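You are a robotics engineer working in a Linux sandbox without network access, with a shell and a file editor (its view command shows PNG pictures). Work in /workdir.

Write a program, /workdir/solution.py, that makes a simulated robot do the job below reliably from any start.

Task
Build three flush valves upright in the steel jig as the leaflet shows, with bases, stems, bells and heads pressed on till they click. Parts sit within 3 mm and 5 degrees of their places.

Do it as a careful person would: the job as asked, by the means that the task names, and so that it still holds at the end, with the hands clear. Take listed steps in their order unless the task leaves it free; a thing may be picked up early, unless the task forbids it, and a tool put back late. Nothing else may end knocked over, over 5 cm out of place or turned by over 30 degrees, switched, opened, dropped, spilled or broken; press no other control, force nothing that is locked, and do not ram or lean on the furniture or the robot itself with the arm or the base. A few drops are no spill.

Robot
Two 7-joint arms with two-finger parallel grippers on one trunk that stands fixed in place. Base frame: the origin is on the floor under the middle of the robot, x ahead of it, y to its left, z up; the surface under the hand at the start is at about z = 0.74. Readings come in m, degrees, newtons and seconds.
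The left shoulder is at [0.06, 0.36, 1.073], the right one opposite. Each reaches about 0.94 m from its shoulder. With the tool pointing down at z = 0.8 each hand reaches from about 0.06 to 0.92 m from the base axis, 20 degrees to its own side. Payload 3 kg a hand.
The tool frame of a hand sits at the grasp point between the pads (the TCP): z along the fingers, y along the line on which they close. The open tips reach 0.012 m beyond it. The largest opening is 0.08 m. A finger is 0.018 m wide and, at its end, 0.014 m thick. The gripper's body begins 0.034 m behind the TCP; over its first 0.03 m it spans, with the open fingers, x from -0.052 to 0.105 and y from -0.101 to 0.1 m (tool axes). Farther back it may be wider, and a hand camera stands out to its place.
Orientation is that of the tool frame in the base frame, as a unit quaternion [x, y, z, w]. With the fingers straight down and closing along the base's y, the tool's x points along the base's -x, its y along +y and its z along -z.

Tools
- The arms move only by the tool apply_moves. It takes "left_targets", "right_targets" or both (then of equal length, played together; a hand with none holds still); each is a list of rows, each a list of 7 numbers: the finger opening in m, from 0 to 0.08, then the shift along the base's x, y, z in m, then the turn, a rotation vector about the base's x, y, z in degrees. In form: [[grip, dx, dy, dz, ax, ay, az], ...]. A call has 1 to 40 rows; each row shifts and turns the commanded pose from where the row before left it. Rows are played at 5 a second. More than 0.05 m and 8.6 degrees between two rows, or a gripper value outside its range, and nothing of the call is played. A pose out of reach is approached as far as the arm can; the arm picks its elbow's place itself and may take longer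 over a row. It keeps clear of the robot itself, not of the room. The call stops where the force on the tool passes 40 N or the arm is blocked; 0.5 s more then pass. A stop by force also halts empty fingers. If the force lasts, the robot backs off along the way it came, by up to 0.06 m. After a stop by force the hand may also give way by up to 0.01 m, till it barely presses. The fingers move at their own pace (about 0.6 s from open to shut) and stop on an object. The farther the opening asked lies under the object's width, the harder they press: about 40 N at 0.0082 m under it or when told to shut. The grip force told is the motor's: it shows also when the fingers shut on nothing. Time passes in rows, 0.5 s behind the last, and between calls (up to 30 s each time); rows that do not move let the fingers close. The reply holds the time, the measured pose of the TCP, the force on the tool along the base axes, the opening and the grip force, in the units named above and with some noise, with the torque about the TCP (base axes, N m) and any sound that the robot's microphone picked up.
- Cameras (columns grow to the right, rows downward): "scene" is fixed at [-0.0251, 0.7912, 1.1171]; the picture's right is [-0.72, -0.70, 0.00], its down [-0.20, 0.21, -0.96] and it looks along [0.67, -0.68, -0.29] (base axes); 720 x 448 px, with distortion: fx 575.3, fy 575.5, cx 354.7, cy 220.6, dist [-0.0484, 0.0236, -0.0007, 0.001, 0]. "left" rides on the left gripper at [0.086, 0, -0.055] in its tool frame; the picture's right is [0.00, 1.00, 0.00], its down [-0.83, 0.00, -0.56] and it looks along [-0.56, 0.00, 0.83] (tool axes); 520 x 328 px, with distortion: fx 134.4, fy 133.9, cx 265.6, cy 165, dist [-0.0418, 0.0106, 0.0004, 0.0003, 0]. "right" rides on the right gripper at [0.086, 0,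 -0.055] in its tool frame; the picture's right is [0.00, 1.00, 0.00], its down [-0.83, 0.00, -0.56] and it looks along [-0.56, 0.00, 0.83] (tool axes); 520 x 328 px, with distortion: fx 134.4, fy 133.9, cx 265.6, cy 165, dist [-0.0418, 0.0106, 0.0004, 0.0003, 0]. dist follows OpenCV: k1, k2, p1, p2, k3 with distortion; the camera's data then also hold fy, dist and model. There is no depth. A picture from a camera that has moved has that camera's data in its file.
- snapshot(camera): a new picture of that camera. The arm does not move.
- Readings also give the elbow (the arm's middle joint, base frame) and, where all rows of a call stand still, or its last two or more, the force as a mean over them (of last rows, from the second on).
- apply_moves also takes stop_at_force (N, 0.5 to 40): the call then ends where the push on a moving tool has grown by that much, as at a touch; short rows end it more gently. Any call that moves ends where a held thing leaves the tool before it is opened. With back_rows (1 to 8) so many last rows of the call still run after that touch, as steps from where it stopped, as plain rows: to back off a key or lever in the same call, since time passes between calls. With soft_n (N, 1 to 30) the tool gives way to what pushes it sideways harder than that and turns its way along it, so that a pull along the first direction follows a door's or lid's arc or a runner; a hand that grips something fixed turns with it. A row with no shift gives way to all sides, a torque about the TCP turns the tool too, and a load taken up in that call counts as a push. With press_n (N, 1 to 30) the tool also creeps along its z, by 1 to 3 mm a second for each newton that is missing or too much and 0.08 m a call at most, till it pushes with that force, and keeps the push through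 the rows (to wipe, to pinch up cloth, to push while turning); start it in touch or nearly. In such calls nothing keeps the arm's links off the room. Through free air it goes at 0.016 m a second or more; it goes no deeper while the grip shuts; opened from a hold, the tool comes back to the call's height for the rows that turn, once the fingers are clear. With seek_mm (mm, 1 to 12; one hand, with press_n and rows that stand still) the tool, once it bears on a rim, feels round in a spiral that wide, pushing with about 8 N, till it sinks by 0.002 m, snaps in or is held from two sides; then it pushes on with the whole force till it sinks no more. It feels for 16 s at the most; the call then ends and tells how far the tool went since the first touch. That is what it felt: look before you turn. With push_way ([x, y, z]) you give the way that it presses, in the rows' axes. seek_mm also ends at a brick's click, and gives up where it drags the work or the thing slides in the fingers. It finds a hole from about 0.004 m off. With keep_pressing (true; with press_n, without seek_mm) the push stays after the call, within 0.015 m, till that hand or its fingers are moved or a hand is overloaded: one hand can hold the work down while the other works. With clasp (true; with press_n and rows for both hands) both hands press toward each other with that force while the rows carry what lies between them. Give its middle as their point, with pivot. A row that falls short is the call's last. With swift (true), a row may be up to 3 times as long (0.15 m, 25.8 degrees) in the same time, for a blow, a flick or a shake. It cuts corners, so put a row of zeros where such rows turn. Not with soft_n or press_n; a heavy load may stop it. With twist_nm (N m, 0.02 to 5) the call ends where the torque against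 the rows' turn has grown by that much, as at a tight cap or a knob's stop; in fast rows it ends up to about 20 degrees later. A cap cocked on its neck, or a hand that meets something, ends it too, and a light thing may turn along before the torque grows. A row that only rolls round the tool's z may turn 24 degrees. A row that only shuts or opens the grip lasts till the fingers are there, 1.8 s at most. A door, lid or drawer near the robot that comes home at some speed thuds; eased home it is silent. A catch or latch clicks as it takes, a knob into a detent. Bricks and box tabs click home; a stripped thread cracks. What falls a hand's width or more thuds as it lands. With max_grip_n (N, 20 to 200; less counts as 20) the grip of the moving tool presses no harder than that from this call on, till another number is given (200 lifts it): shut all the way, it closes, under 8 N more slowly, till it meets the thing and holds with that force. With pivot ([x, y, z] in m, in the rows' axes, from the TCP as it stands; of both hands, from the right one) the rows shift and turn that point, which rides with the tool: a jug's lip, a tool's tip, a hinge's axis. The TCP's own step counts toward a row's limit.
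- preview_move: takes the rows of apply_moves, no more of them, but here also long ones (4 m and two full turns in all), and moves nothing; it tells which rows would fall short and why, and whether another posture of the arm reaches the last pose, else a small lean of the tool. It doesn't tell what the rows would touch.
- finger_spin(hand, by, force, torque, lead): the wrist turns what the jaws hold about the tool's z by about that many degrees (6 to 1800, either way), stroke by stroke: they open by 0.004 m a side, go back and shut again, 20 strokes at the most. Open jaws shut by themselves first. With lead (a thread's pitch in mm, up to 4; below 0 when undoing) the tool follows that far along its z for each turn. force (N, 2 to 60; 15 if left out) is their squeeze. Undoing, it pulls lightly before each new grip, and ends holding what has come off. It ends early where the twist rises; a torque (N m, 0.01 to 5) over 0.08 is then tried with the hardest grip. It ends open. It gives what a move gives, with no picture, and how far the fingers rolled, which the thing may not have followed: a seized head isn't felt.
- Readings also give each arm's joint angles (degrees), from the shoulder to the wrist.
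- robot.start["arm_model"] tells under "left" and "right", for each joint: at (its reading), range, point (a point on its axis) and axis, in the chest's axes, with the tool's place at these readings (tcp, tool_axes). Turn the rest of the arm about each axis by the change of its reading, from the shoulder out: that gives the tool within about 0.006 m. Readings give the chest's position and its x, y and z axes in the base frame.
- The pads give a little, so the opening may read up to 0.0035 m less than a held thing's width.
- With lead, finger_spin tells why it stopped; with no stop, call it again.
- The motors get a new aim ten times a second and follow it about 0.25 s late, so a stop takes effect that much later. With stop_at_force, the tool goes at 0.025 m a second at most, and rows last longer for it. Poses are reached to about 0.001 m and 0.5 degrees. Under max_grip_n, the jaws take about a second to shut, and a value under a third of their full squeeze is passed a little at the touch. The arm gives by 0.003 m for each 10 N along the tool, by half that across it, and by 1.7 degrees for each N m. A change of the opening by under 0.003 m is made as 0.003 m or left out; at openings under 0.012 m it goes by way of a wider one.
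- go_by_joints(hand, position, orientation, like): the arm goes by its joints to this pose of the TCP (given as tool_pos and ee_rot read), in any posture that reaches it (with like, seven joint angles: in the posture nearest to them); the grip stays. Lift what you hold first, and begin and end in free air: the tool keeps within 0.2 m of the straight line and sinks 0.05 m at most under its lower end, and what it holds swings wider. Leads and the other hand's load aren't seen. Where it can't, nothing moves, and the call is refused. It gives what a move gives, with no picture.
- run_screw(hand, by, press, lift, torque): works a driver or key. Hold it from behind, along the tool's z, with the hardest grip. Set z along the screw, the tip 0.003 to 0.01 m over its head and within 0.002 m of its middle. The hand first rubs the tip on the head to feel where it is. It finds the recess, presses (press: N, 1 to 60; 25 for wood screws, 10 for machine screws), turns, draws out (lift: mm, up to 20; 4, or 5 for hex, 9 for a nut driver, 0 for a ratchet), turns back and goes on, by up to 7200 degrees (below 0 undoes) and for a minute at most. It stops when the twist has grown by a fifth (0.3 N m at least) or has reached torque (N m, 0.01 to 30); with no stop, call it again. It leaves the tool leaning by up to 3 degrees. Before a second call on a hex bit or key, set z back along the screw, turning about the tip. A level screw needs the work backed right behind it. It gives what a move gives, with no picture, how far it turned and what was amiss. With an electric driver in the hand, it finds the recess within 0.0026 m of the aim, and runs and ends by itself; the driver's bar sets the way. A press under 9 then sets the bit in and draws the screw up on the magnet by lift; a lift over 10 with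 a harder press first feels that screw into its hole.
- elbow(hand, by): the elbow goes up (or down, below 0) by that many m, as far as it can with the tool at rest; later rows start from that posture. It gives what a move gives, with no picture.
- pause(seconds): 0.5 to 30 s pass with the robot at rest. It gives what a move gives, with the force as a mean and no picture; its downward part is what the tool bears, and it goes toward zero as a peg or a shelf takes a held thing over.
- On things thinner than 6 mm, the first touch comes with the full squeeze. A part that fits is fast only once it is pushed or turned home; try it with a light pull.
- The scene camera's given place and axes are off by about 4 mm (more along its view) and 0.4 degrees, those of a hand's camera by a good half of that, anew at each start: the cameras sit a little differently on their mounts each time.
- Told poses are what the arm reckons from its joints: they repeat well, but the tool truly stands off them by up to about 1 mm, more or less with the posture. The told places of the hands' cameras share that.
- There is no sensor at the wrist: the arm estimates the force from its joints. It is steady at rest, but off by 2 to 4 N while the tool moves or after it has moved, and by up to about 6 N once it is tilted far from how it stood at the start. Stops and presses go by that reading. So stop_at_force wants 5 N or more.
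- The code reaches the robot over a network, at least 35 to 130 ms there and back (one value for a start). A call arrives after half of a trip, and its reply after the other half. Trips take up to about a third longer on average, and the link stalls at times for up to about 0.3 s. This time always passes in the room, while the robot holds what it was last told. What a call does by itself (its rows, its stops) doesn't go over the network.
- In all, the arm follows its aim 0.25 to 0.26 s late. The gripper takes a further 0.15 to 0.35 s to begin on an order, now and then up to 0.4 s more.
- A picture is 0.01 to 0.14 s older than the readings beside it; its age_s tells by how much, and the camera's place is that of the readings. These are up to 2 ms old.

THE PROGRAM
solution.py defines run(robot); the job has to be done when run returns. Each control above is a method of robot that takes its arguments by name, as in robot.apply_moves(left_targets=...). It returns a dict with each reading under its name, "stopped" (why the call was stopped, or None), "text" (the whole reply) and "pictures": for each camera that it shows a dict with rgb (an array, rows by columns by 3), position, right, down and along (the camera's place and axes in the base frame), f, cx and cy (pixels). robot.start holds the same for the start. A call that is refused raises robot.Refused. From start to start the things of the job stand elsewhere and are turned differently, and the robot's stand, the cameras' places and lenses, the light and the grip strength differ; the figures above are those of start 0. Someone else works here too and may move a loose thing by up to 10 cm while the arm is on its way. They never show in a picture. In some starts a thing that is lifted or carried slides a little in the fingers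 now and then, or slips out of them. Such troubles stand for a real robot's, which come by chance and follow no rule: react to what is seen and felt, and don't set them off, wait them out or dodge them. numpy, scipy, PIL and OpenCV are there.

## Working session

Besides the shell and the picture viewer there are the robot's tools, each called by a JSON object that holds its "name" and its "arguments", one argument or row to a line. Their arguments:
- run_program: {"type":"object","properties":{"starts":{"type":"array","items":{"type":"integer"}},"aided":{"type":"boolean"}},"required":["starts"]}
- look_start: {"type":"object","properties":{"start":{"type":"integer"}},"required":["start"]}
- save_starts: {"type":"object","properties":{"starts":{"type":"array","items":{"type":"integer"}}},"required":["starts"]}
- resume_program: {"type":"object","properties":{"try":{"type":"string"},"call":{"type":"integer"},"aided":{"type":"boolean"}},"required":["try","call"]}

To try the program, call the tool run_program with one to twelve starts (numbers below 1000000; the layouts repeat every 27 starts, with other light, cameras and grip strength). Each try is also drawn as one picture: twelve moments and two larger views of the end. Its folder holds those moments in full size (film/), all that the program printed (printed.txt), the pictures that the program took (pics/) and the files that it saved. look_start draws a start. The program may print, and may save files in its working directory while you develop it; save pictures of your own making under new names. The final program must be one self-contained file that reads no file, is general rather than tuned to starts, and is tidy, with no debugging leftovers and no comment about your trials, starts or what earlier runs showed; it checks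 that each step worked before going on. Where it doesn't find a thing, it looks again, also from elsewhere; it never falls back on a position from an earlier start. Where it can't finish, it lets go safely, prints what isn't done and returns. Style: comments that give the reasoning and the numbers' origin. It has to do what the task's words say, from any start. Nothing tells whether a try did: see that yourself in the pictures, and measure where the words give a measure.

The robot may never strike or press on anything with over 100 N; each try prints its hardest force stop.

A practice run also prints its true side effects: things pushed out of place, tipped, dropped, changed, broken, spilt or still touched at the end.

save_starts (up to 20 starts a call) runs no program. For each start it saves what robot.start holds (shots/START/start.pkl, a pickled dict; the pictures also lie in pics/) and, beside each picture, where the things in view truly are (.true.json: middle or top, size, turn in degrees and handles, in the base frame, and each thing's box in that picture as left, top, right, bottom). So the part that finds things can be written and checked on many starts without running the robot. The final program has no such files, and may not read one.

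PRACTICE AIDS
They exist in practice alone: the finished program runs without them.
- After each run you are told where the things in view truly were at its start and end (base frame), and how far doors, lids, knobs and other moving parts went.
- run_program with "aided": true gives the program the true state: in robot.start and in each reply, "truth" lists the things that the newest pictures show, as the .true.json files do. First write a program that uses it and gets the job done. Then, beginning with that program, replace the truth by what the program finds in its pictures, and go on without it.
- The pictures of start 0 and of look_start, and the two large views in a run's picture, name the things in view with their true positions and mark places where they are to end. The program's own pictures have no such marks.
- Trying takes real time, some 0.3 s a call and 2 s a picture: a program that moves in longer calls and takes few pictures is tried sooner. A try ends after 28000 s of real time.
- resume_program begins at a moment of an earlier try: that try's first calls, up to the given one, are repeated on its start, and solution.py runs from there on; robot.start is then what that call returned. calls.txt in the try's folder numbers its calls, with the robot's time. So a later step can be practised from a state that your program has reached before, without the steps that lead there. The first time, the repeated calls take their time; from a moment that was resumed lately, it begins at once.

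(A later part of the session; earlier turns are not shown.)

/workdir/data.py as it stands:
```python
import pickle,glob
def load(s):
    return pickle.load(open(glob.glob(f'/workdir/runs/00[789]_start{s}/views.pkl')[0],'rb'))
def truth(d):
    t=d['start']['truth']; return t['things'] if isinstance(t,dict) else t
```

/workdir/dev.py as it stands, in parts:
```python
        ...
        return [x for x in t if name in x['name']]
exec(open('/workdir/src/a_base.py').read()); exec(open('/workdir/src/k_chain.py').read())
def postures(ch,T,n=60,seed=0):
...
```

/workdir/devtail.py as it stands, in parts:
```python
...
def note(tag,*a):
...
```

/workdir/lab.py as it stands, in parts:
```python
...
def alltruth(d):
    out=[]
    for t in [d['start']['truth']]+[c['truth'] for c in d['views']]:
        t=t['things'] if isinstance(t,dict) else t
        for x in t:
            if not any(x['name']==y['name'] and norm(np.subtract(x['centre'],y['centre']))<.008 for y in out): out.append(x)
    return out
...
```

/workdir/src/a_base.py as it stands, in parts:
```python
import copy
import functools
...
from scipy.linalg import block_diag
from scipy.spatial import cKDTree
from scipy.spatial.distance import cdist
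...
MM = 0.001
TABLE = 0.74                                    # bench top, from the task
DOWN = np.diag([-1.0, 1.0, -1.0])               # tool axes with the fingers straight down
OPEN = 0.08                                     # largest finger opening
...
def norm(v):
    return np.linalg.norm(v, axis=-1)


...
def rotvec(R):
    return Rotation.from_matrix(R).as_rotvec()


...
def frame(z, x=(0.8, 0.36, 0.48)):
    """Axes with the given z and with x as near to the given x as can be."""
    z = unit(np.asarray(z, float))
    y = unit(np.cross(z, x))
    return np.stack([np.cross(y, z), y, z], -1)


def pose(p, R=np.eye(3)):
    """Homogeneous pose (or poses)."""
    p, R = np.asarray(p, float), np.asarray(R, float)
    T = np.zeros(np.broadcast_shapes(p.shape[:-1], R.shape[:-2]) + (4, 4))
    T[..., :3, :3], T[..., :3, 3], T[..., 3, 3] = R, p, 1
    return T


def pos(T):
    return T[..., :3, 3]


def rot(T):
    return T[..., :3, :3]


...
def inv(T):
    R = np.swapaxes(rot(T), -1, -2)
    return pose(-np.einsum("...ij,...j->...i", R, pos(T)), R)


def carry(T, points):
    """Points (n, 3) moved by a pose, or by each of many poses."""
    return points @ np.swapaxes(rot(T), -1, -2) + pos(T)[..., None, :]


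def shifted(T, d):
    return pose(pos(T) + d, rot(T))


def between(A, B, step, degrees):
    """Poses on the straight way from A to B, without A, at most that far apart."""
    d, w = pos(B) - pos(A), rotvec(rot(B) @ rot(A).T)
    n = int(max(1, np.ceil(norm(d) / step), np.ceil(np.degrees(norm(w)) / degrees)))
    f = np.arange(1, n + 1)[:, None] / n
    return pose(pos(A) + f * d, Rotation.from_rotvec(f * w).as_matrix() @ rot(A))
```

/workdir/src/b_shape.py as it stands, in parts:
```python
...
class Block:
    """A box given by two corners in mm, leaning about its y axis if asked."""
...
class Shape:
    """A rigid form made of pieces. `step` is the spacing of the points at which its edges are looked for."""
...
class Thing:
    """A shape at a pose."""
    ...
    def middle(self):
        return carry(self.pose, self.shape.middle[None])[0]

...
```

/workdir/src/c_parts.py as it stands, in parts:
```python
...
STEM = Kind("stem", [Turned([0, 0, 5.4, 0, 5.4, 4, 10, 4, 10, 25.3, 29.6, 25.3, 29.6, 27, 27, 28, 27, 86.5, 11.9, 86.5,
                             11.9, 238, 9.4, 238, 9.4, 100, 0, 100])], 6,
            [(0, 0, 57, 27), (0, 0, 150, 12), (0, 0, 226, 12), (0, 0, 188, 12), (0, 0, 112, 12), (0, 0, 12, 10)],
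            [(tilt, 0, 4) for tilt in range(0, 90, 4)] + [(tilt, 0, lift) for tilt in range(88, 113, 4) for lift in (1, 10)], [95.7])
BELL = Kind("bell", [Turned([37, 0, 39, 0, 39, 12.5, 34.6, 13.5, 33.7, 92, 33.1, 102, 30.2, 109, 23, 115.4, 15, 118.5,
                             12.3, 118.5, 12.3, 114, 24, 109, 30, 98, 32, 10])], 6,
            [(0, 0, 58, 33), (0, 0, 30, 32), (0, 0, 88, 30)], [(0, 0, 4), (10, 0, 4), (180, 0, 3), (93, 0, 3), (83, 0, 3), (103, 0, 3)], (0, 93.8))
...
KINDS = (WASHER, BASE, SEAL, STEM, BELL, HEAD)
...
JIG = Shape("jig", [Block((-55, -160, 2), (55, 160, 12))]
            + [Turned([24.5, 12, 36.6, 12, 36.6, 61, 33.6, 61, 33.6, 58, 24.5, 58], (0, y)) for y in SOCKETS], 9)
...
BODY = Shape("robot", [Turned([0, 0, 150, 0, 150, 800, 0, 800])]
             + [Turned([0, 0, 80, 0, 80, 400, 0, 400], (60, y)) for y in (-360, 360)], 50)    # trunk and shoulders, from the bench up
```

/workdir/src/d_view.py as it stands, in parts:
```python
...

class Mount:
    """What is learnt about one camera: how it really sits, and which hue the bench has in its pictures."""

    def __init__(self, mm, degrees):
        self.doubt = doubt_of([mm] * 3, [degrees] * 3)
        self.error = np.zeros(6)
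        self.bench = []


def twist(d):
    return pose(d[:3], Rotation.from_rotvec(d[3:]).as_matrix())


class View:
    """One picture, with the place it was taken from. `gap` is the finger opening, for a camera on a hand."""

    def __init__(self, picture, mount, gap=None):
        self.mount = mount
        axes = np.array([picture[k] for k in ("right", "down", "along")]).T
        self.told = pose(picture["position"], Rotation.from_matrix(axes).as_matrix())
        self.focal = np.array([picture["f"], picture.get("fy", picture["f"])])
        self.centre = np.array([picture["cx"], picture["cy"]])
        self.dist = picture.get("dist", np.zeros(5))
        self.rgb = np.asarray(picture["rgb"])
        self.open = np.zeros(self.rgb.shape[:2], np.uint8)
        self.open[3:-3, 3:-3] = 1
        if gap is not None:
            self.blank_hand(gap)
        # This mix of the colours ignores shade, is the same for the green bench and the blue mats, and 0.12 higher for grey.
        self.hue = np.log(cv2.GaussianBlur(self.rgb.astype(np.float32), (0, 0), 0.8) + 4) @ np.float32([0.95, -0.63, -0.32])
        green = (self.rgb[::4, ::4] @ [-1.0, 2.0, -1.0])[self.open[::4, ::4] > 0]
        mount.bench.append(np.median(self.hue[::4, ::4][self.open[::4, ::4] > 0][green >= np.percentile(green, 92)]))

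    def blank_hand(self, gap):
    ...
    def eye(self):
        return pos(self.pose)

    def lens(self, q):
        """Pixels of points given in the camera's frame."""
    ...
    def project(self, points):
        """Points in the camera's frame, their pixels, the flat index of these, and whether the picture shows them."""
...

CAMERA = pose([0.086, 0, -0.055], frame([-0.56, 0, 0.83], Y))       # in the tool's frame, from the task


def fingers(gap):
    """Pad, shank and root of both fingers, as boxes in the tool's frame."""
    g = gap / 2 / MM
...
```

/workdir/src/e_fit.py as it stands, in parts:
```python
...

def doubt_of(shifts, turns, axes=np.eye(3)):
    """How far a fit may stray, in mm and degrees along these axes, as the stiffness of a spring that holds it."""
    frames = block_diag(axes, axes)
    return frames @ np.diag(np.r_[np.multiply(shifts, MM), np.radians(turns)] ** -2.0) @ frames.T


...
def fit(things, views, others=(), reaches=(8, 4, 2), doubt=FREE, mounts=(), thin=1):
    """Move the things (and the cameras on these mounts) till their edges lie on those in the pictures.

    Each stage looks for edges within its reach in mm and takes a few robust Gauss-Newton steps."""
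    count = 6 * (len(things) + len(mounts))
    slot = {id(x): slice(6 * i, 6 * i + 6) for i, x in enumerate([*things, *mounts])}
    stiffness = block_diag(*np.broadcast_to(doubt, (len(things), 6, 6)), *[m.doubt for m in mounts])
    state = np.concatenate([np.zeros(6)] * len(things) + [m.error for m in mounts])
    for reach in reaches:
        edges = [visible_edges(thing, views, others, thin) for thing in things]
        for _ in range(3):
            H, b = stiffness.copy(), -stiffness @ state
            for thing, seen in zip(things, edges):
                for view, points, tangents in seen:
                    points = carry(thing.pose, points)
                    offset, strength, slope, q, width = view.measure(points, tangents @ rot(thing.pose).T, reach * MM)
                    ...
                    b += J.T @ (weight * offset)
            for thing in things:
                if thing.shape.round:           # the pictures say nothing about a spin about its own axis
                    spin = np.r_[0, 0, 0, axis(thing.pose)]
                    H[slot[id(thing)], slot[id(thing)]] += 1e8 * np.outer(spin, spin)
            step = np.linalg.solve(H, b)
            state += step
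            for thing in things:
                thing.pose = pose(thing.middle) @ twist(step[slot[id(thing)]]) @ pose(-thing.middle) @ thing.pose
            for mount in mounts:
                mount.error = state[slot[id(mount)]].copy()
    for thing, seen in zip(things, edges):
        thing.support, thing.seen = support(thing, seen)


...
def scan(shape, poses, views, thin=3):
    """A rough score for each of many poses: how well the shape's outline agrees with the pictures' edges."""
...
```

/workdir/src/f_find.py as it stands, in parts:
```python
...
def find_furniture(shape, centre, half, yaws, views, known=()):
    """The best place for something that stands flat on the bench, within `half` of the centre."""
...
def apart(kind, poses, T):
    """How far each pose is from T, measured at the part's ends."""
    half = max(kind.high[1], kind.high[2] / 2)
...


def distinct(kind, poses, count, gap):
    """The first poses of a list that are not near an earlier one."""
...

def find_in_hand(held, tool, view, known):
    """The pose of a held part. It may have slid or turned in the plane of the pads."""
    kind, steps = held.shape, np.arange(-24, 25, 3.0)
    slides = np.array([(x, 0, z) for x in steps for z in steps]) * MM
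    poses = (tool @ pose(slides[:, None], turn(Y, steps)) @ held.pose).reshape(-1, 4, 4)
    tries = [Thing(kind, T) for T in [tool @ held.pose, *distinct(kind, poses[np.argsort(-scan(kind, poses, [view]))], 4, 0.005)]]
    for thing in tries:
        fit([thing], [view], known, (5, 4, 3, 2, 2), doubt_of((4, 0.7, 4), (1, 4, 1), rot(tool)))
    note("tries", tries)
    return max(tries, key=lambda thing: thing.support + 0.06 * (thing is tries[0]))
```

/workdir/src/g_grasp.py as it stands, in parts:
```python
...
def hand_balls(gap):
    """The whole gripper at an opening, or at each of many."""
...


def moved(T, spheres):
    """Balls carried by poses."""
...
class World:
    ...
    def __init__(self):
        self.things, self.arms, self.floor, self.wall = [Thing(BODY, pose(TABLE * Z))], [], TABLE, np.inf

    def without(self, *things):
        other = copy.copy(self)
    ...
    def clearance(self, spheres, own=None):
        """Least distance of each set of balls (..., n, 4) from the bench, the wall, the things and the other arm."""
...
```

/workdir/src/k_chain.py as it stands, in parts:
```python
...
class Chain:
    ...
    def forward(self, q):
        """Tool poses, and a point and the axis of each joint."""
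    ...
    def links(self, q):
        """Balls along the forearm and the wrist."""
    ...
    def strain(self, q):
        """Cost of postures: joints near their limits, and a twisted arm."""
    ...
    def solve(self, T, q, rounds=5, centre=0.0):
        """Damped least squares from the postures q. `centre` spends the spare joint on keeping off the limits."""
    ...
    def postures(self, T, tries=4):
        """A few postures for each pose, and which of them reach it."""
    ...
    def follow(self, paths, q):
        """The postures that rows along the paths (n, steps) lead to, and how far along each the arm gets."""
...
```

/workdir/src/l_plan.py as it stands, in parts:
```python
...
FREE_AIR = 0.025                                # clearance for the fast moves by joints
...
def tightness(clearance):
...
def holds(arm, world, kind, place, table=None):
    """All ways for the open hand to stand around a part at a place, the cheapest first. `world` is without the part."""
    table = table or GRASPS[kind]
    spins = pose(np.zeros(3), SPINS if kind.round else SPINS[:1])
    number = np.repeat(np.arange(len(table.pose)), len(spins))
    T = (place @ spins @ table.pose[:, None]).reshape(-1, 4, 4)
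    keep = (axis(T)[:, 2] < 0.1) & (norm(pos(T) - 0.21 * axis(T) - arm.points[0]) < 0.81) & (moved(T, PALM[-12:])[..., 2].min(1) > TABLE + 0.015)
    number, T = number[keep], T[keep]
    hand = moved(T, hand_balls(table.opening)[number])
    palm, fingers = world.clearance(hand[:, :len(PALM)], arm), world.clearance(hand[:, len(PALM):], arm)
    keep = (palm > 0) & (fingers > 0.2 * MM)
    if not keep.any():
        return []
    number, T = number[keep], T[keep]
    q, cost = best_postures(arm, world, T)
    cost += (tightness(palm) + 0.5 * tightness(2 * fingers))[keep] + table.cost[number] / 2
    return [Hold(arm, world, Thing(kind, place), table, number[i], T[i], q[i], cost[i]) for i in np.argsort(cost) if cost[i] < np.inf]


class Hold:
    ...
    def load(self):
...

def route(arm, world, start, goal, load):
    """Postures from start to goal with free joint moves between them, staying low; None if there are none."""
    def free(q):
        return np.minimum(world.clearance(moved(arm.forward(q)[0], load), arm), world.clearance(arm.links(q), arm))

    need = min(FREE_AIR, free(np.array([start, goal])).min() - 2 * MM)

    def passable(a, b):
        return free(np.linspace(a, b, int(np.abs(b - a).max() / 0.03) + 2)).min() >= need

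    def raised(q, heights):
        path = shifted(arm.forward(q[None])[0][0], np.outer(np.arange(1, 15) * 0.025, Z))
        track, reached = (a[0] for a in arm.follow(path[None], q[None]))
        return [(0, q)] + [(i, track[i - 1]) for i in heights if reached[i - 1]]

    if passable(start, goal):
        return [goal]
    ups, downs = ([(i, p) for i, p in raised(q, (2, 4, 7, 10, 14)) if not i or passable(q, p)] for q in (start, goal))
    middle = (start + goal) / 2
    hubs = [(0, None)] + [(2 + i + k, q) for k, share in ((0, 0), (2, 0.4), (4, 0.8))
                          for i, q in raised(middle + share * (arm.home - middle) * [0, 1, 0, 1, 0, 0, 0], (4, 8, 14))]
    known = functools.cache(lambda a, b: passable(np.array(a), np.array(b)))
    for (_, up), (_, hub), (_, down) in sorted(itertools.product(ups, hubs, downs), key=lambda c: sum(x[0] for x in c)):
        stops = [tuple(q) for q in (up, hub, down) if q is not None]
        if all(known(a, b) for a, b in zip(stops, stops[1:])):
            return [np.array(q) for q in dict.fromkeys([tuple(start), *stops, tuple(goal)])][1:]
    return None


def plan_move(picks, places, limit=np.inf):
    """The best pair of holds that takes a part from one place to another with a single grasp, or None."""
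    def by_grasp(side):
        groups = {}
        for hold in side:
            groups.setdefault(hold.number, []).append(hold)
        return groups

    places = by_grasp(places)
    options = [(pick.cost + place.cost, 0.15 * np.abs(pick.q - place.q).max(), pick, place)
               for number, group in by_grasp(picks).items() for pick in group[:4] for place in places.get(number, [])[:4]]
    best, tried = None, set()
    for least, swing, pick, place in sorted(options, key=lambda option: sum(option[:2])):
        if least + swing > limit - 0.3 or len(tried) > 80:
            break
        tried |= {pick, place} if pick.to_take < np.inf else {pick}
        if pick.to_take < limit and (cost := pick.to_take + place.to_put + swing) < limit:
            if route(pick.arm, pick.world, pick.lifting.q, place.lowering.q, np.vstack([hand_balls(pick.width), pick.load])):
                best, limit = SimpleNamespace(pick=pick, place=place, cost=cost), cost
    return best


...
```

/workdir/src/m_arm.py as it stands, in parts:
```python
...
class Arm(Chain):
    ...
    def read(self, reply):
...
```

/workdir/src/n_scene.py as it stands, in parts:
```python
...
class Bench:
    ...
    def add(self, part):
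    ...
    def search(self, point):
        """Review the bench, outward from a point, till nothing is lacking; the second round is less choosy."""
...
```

```bash
cd /workdir && export OMP_NUM_THREADS=1 OPENBLAS_NUM_THREADS=1 && df -h . | tail -1; du -sh runs/027_start9; ls runs/027_start9/pics | head -5; ls runs/027_start9/pics | wc -l; cat > t16.py <<'EOF'
from lab import *
from scipy.optimize import least_squares
import json
rows=pickle.load(open('v/pads.pkl','rb'))
def res(p):
    P=np.array([[4.5,p[0]-p[1],p[2]],[4.5,p[0]+p[1],p[2]]])*MM
    return np.array([(View.lens(r[4],carry(inv(r[5]@twist(r[3])),P))-r[2]).ravel() for r in rows])
o=least_squares(lambda p:res(p).ravel(),[0,43,0]); R=res(o.x); print(o.x,R.mean(0),R.std(0))
E=np.array([r[3] for r in rows])*[1e3,1e3,1e3,57,57,57]; print(E.mean(0),E.std(0))
T={}
for s in range(27):
    for t in alltruth(data.load(s)):
        n=[k.name for k in KINDS if k.name in t['name']]
        if n: T.setdefault(n[0],[]).append(int(t['tilt']))
for k,v in T.items(): print(k,sorted(set(v)))
out=[]
for s in range(30):
    st=pickle.load(open(f'shots/{s}/start.pkl','rb'))
    V=[View(st['pictures'][h],Mount(2.5,.3),.08) for h in('left','right')]+[View(st['pictures']['scene'],Mount(5,.45))]
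    j=find_furniture(JIG,(.64,-.04),.2,[0],V); out.append('%.2f(%.2f,%.2f,%.1f)'%(j.support,*pos(j.pose)[:2],np.degrees(rotvec(rot(j.pose))[2])))
print(*out)
EOF
time python t16.py
```

```text
/dev/vda        252G  2.7G   79G   4% /
57M	runs/027_start9
000_left.json
000_left.png
000_right.json
000_right.png
000_scene.json
336
[ 0.2132 42.8049 -0.9905] [-0.0042  0.0272 -0.0001 -0.0233] [0.8407 1.024  0.7398 1.001 ]
[ 0.0319 -0.2395  0.0484 -0.0819  0.0864  0.0339] [1.2433 1.15   2.3642 0.1204 0.1441 0.1509]
washer [0]
seal [0]
base [0, 72]
stem [0, 27, 28, 56, 80, 90, 91, 93, 94, 95, 96, 97, 98]
bell [0, 90, 94]
head [0, 6, 7, 8, 11, 12, 13, 14, 15, 16, 20]
0.50(0.59,0.01,0.0) 0.43(0.59,-0.04,0.6) 0.42(0.54,-0.09,0.8) 0.54(0.59,-0.09,0.3) 0.48(0.54,-0.09,0.1) 0.51(0.69,0.01,-0.0) 0.47(0.69,0.01,0.3) 0.56(0.69,-0.04,0.6) 0.55(0.54,-0.04,-0.3) 0.58(0.64,-0.14,-0.1) 0.45(0.64,0.01,0.0) 0.38(0.54,0.02,0.1) 0.46(0.64,0.01,0.0) 0.35(0.69,0.01,-0.7) 0.40(0.65,-0.10,0.0) 0.50(0.74,0.06,-0.0) 0.41(0.54,-0.04,0.2) 0.50(0.75,-0.14,0.3) 0.43(0.69,0.01,0.2) 0.44(0.69,0.06,0.1) 0.47(0.59,-0.14,0.3) 0.48(0.59,-0.09,0.1) 0.40(0.64,0.06,-0.7) 0.49(0.74,-0.04,-0.0) 0.63(0.69,-0.09,0.2) 0.39(0.64,0.01,0.2) 0.49(0.69,0.01,-0.1) 0.56(0.59,0.02,0.1) 0.45(0.59,-0.04,-0.1) 0.48(0.54,-0.09,0.1)
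real	0m15.247s
user	0m14.513s
sys	0m0.691s
```

```bash
cd /workdir && cp -r src v/src_027 && cp devtail.py v/devtail_027.py && python - <<'EOF'
import re
def sub(f,a,b,n=1):
    s=open(f).read(); assert s.count(a)>=1,(f,a); open(f,'w').write(s.replace(a,b) if n==0 else s.replace(a,b,n))

# ---- a_base
sub('src/a_base.py','from scipy.spatial import cKDTree','from scipy.sparse.csgraph import dijkstra\nfrom scipy.spatial import cKDTree')
sub('src/a_base.py','def between(A, B, step, degrees):'+open('src/a_base.py').read().split('def between(A, B, step, degrees):')[1],
'''def twist(d):
    """The pose (or poses) of a small shift and rotation vector."""
    return pose(d[..., :3], Rotation.from_rotvec(d[..., 3:]).as_matrix())


def about(point, motion):
    """The motion, made about a point instead of the origin."""
    return pose(point) @ motion @ pose(-point)
''')

# ---- d_view
s=open('src/d_view.py').read()
a=s.index('class Mount:'); b=s.index('class View:')
s=s[:a]+'''class Mount:
    """What is learnt about one camera: how it really sits, and which hue the bench has in its pictures."""

    def __init__(self, mm, degrees):
        self.doubt = doubt_of((mm, mm, 2 * mm), [degrees] * 3)
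        self.expected = self.error = np.zeros(6)
        self.bench = []

    def loosened(self):
        """A copy that may shift by what one arm's reckoning differs from the other's."""
        other = copy.copy(self)
        other.expected, other.doubt = self.error, doubt_of([1.5] * 3, [0.1] * 3)
        return other

    def align(self, views, tool):
        """The dark pads stand still in all pictures of an open hand; where they show tells how the camera sits to them."""
        grey = np.median([view.rgb.mean(2) for view in views], 0)
        q, pixels, _, _ = views[-1].project(carry(tool, PADS))
        found = pixels.copy()
        for u, _ in itertools.product(found, range(3)):
            column, row = np.round(u).astype(int) - [19, 22]
            window = grey[row:row + 45, column:column + 39]
            dark, light = np.percentile(window, [10, 60])
            weight = np.clip((light - window) / (light - dark) * 2.5 - 0.75, 0, 1)
            blobs = ndimage.label(weight > 0)[0]
            weight *= blobs == np.argmax(np.bincount(blobs.ravel(), weight.ravel()))
            u[:] = np.add(ndimage.center_of_mass(weight)[::-1], [column, row])
        J = np.column_stack([(views[-1].lens(carry(inv(twist(d)), q)) - pixels).ravel() for d in np.eye(6) * 1e-4]) / 1e-4
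        self.doubt = self.doubt + J.T @ J / 0.25 ** 2           # a blob's middle is good to a quarter of a pixel
        self.expected = self.error = np.linalg.solve(self.doubt, J.T @ ((found - pixels).ravel() + J @ self.error) / 0.25 ** 2)


'''+s[b:]
s=s.replace('''CAMERA = pose([0.086, 0, -0.055], frame([-0.56, 0, 0.83], Y))       # in the tool's frame, from the task
''','''CAMERA = pose([0.086, 0, -0.055], frame([-0.56, 0, 0.83], Y))       # in the tool's frame, from the task
PADS = np.array([[4.5, -42.6, -1], [4.5, 43, -1]]) * MM             # the middles of what it sees of the wide open pads
''')
s+='''

def hand_shape(gap):
    """The gripper, as far as it can hide things from the other arm's camera."""
    return Shape("hand", fingers(gap) + [Block((-25, -100, -113), (25, 100, -37))], 50)
'''
open('src/d_view.py','w').write(s)

# ---- e_fit
sub('src/e_fit.py','''def doubt_of(shifts, turns, axes=np.eye(3)):
    """How far a fit may stray, in mm and degrees along these axes, as the stiffness of a spring that holds it."""
    frames = block_diag(axes, axes)
''','''def doubt_of(shifts, turns, axes=np.eye(3), lever=np.zeros(3)):
    """How far a fit may stray, in mm and degrees along these axes, as the stiffness of a spring that holds it.

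    The spring acts `lever` away from the thing's middle."""
    frames = block_diag(axes, axes)
    frames[3:, :3] = np.cross(lever, axes.T).T
''')
sub('src/e_fit.py','[m.error for m in mounts]','[m.error - m.expected for m in mounts]')
sub('src/e_fit.py','pose(thing.middle) @ twist(step[slot[id(thing)]]) @ pose(-thing.middle) @ thing.pose','about(thing.middle, twist(step[slot[id(thing)]])) @ thing.pose')
sub('src/e_fit.py','mount.error = state[slot[id(mount)]].copy()','mount.error = mount.expected + state[slot[id(mount)]]')

# ---- f_find
s=open('src/f_find.py').read()
s=s[:s.index('def find_in_hand')]+'''def refind(part, views, known, doubt):
    """The best fit near where a part is thought to be. One bar of a loop or one rim is easily taken for the next,
    so the fit also starts from the best of many poses that the doubt allows."""
    kind = part.shape
    jolts = np.random.default_rng(0).multivariate_normal(np.zeros(6), 2 * np.linalg.inv(doubt), 3000)
    poses = about(part.middle, twist(jolts)) @ part.pose
    tries = [Thing(kind, T) for T in [part.pose, *distinct(kind, poses[np.argsort(-scan(kind, poses, views))], 5, 0.003)]]
    for thing in tries:
        fit([thing], views, known, (5, 4, 3, 2, 2), doubt)
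    note("tries", part, tries)
    return max(tries, key=lambda thing: thing.support - min(0.07, 5 * apart(kind, thing.pose, part.pose)))


def at_rest(kind):
    """The doubt about a part on the bench: it may have shifted and turned, but hardly risen or tipped."""
    return doubt_of((5, 5, 1), np.degrees(np.array([2, 2, 7]) * MM / kind.radius))


def in_hand(part, tool):
    """The doubt about a held part: it may slide and turn in the plane of the pads, and a head about its sleeve too."""
    spin = 1 if part.shape.round else 5
    return doubt_of((4, 0.7, 4), (1, 5, spin), rot(tool), pos(tool) - part.middle)
'''
open('src/f_find.py','w').write(s)
EOF
grep -n "between(" src/*.py *.py | head
```

```text
solution.py:91:def between(A, B, step, degrees):
```

```bash
cd /workdir && python - <<'EOF'
def sub(f,a,b,n=1):
    s=open(f).read(); assert s.count(a)>=1,(f,a); open(f,'w').write(s.replace(a,b,n))
sub('src/g_grasp.py','''self.floor, self.wall = [Thing(BODY, pose(TABLE * Z))], [], TABLE, np.inf
''','''self.floor, self.wall = [Thing(BODY, pose(TABLE * Z))], [], TABLE, np.inf
        self.shunned = []                       # tool poses that led to trouble
''')
sub('src/l_plan.py','''    cost += (tightness(palm) + 0.5 * tightness(2 * fingers))[keep] + table.cost[number] / 2
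''','''    cost += (tightness(palm) + (1.2 if kind in (STEM, BELL) else 0.5) * tightness(2 * fingers))[keep] + table.cost[number] / 2
    for bad in world.shunned:
        cost += 2 * ((norm(pos(T) - pos(bad)) < 0.02) & (np.sum(rot(T) * rot(bad), (1, 2)) > 2.8))         # within 25 degrees
''')
s=open('src/l_plan.py').read()
a=s.index('def route('); b=s.index('def plan_move(')
s=s[:a]+'''def route(arm, world, start, goal, load):
    """Postures from start to goal with free joint moves between them, staying low; None if there are none."""
    def free(q):
        return np.minimum(world.clearance(moved(arm.forward(q)[0], load), arm), world.clearance(arm.links(q), arm))

    def sound(q):
        """Near an end that is itself tight, less room has to do."""
        return free(q) >= np.minimum(FREE_AIR, (tight + 0.03 * np.abs(q[:, None] - stops[:2]).max(2)).min(1))

    @functools.cache
    def passable(i, k):
        line = np.linspace(stops[i], stops[k], int(np.abs(stops[i] - stops[k]).max() / 0.03) + 2)
        return sound(line[::4]).all() and sound(line).all()

    stops = np.array([start, goal])
    tight = free(stops) - 3 * MM
    if passable(0, 1):
        return [goal]

    # Stops on the way are sought straight above both ends and the middle, and scattered about these.
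    seeds, rng = np.array([start, goal, (start + goal) / 2, arm.home]), np.random.default_rng(0)
    track, reached = arm.follow(shifted(arm.forward(seeds)[0][:, None], np.outer(np.arange(14) * 0.025, Z)), seeds)
    raised = np.vstack([seeds[2:], track[:, 1::2][reached[:, 1::2]]])
    more = np.vstack([raised, rng.choice(raised, 70) + rng.normal(0, 0.25, (70, 7))])
    more = more[((more > arm.low + 0.15) & (more < arm.high - 0.15)).all(1)]
    stops = np.vstack([stops, more[sound(more)]])
    height = pos(arm.forward(stops)[0])[:, 2] - TABLE
    costs = cdist(stops, stops) + 3 * (height + height[:, None]) + 0.3
    for _ in range(300):
        before, legs = dijkstra(costs, indices=1, return_predecessors=True)[1], [(0, 0)]
        if before[0] < 0:
            break
        while legs[-1][1] != 1:
            legs.append((legs[-1][1], before[legs[-1][1]]))
        barred = next((leg for leg in legs[1:] if not passable(*leg)), None)
        if barred is None:
            return [stops[k] for _, k in legs[1:]]
        costs[barred] = costs[barred[::-1]] = np.inf
    return None


'''+s[b:]
open('src/l_plan.py','w').write(s)
EOF
cat > src/m_arm.py <<'EOF'
# ---------------------------------------------------------------- moving an arm

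class Trouble(Exception):
    """A step went wrong; the hand is to be freed and the place looked at again."""


class Hindrance(Trouble):
    """A step can't go as planned, but nothing was touched."""


class Arm(Chain):
    """One arm: its readings, its camera and its moves."""

    def __init__(self, robot, side):
        super().__init__(robot.start["arm_model"][side], np.array(robot.start["chest position"]))
        self.robot, self.side, self.sign = robot, side, 1 if side == "left" else -1
        self.mount = Mount(1.5, 0.2)
        self.grip, self.held = OPEN, None       # the opening asked for; the held part's shape and pose in the tool's frame
        self.clicks = 0
        self.read(robot.start)
        self.park = pose([0.3, 0.62 * self.sign, 1.16], DOWN)
        q, reached = self.postures(self.park[None], 12)
        self.home = min(q[reached], key=self.strain)

    def read(self, reply):
        def reading(name):
            return np.array(reply[f"{self.side}_{name}"])
        self.pose = pose(reading("tool_pos"), Rotation.from_quat(reading("ee_rot")).as_matrix())
        self.q, self.force = np.radians(reading("joint angles")), reading("wrist_force")
        self.gap, self.squeeze = float(reading("finger_gap")), float(reading("finger_force"))
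        self.body = np.vstack([self.links(self.q[None])[0], moved(self.pose, self.load())])
        return reply

    @property
    def parked(self):
        return norm(pos(self.pose) - pos(self.park)) < 0.02

    @property
    def part(self):
        """The held part, where it is now."""
        return Thing(self.held.shape, self.pose @ self.held.pose)

    def bounds(self):
        middle = self.body[:, :3].mean(0)
        return middle, (norm(self.body[:, :3] - middle) + self.body[:, 3]).max()

    def distance(self, points, reach):
        return (cdist(points, self.body[:, :3]) - self.body[:, 3]).min(1)

    def load(self):
        """Balls of the hand and of what it holds, in the tool's frame."""
        hand = hand_balls(self.gap)
        return np.vstack([hand, moved(self.held.pose, self.held.shape.skin)]) if self.held else hand

    def call(self, control, may_stop=False, **arguments):
        """Use a control, and check by its reply that the move went through and the part is still held."""
        try:
            reply = self.read(control(**arguments))
        except self.robot.Refused as refusal:
            raise Hindrance(f"a move was refused ({refusal})") from None
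        self.clicks += bool(re.search(r"heard:.*(snap|click)", reply["text"]))
        stopped = reply["stopped"] or ""
        if self.held and (self.squeeze < 1.5 or self.gap < self.held.width - 0.006 or "left the tool" in stopped):
            name, self.held = self.held.shape.name, None
            raise Trouble(f"the {name} slipped out of the fingers")
        if stopped and not may_stop:
            raise Trouble(f"a move was stopped ({stopped})")
        return reply

    def rows(self, rows, **options):
        rows = [[float(self.grip), *map(float, row)] for row in rows]
        return self.call(self.robot.apply_moves, **{f"{self.side}_targets": rows}, **options)

    def line(self, T, step=0.02, **options):
        """Straight to a pose, `step` metres a row."""
        shift, turning = pos(T) - pos(self.pose), np.degrees(rotvec(rot(T) @ rot(self.pose).T))
        count = int(np.clip(np.ceil(max(norm(shift) / step, norm(turning) / 5)), 1, 40))
        return self.rows([np.r_[shift, turning] / count] * count, **options)

    def feel(self, T, newtons=9, step=0.005):
        """Slowly to a pose. Tells whether something stopped the hand on the way."""
        return bool(self.line(T, step, stop_at_force=newtons, may_stop=True)["stopped"])

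    def settle(self, T, point=np.zeros(3)):
        """Correct the last millimetre, till a point of the tool's frame is where the pose T has it."""
        for _ in range(3):
            error = carry(T, point[None])[0] - carry(self.pose, point[None])[0]
            if norm(error) < 0.4 * MM:
                break
            self.rows([np.r_[error, 0, 0, 0]])

    def fingers(self, opening):
        self.grip = float(np.clip(opening, 0, OPEN))
        self.rows(np.zeros((2, 6)))

    def hop(self, goal, T=None, splits=3):
        """One move by joints. It is halved where it would stray or sink more than the robot allows, or is refused;
        a short piece that is still refused goes by rows."""
        line = self.forward(np.linspace(self.q, goal, 21))[0]
        p, T = pos(line), line[-1] if T is None else T
        if not splits or (norm(p - np.linspace(p[0], p[-1], 21)).max() < 0.13 and p[:, 2].min() > p[[0, -1], 2].min() - 0.03):
            with contextlib.suppress(Hindrance):
                return self.call(self.robot.go_by_joints, hand=self.side, position=pos(T).tolist(),
                                 orientation=Rotation.from_matrix(rot(T)).as_quat().tolist(), like=np.degrees(goal).tolist())
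        if not splits:
            return self.line(T)
        self.hop((self.q + goal) / 2, None, splits - 1)
        return self.hop(goal, T, splits - 1)

    def travel(self, world, goal, T):
        """Through free air to the tool pose T in the posture `goal`."""
        stops = route(self, world, self.q, goal, self.load())
        if stops is None:
            raise Hindrance("there is no free way for the arm")
        for q in stops[:-1]:
            self.hop(q)
        self.hop(goal, T)
        if norm(pos(self.pose) - pos(T)) > 0.006:
            raise Hindrance("the arm fell short")

    def look(self):
        """A picture, once the hand has come to rest."""
        self.call(self.robot.pause, seconds=0.5)
        return View(self.call(self.robot.snapshot, camera=self.side)["pictures"][self.side], self.mount, self.gap)

    def look_from(self, world, poses):
        """A picture from the first of these tool poses that the arm can get to, or None."""
        for T in poses[world.clearance(moved(poses, self.load()), self) > FREE_AIR][:30]:
            q, reached = self.postures(T[None], 10)
            q = q[reached][world.clearance(self.links(q[reached]), self) > FREE_AIR]
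            if len(q):
                with contextlib.suppress(Hindrance):
                    self.travel(world, min(q, key=lambda q: self.strain(q) + 0.4 * np.abs(q - self.q).max()), T)
                    return self.look()
        return None
EOF
sed -i 's/^import copy$/import contextlib\nimport copy/' src/a_base.py; grep -n "snapshot" runs/027_start9/calls.txt | head -2; python - <<'EOF'
import json
print(json.load(open('/workdir/runs/027_start9/pics/'+sorted(__import__('os').listdir('/workdir/runs/027_start9/pics'))[10])).keys())
EOF
```

```text
5:5 8.9 s snapshot
7:7 11.0 s snapshot
dict_keys(['position', 'right', 'down', 'along', 'f', 'cx', 'cy', 'fy', 'dist', 'model', 'age_s'])
```

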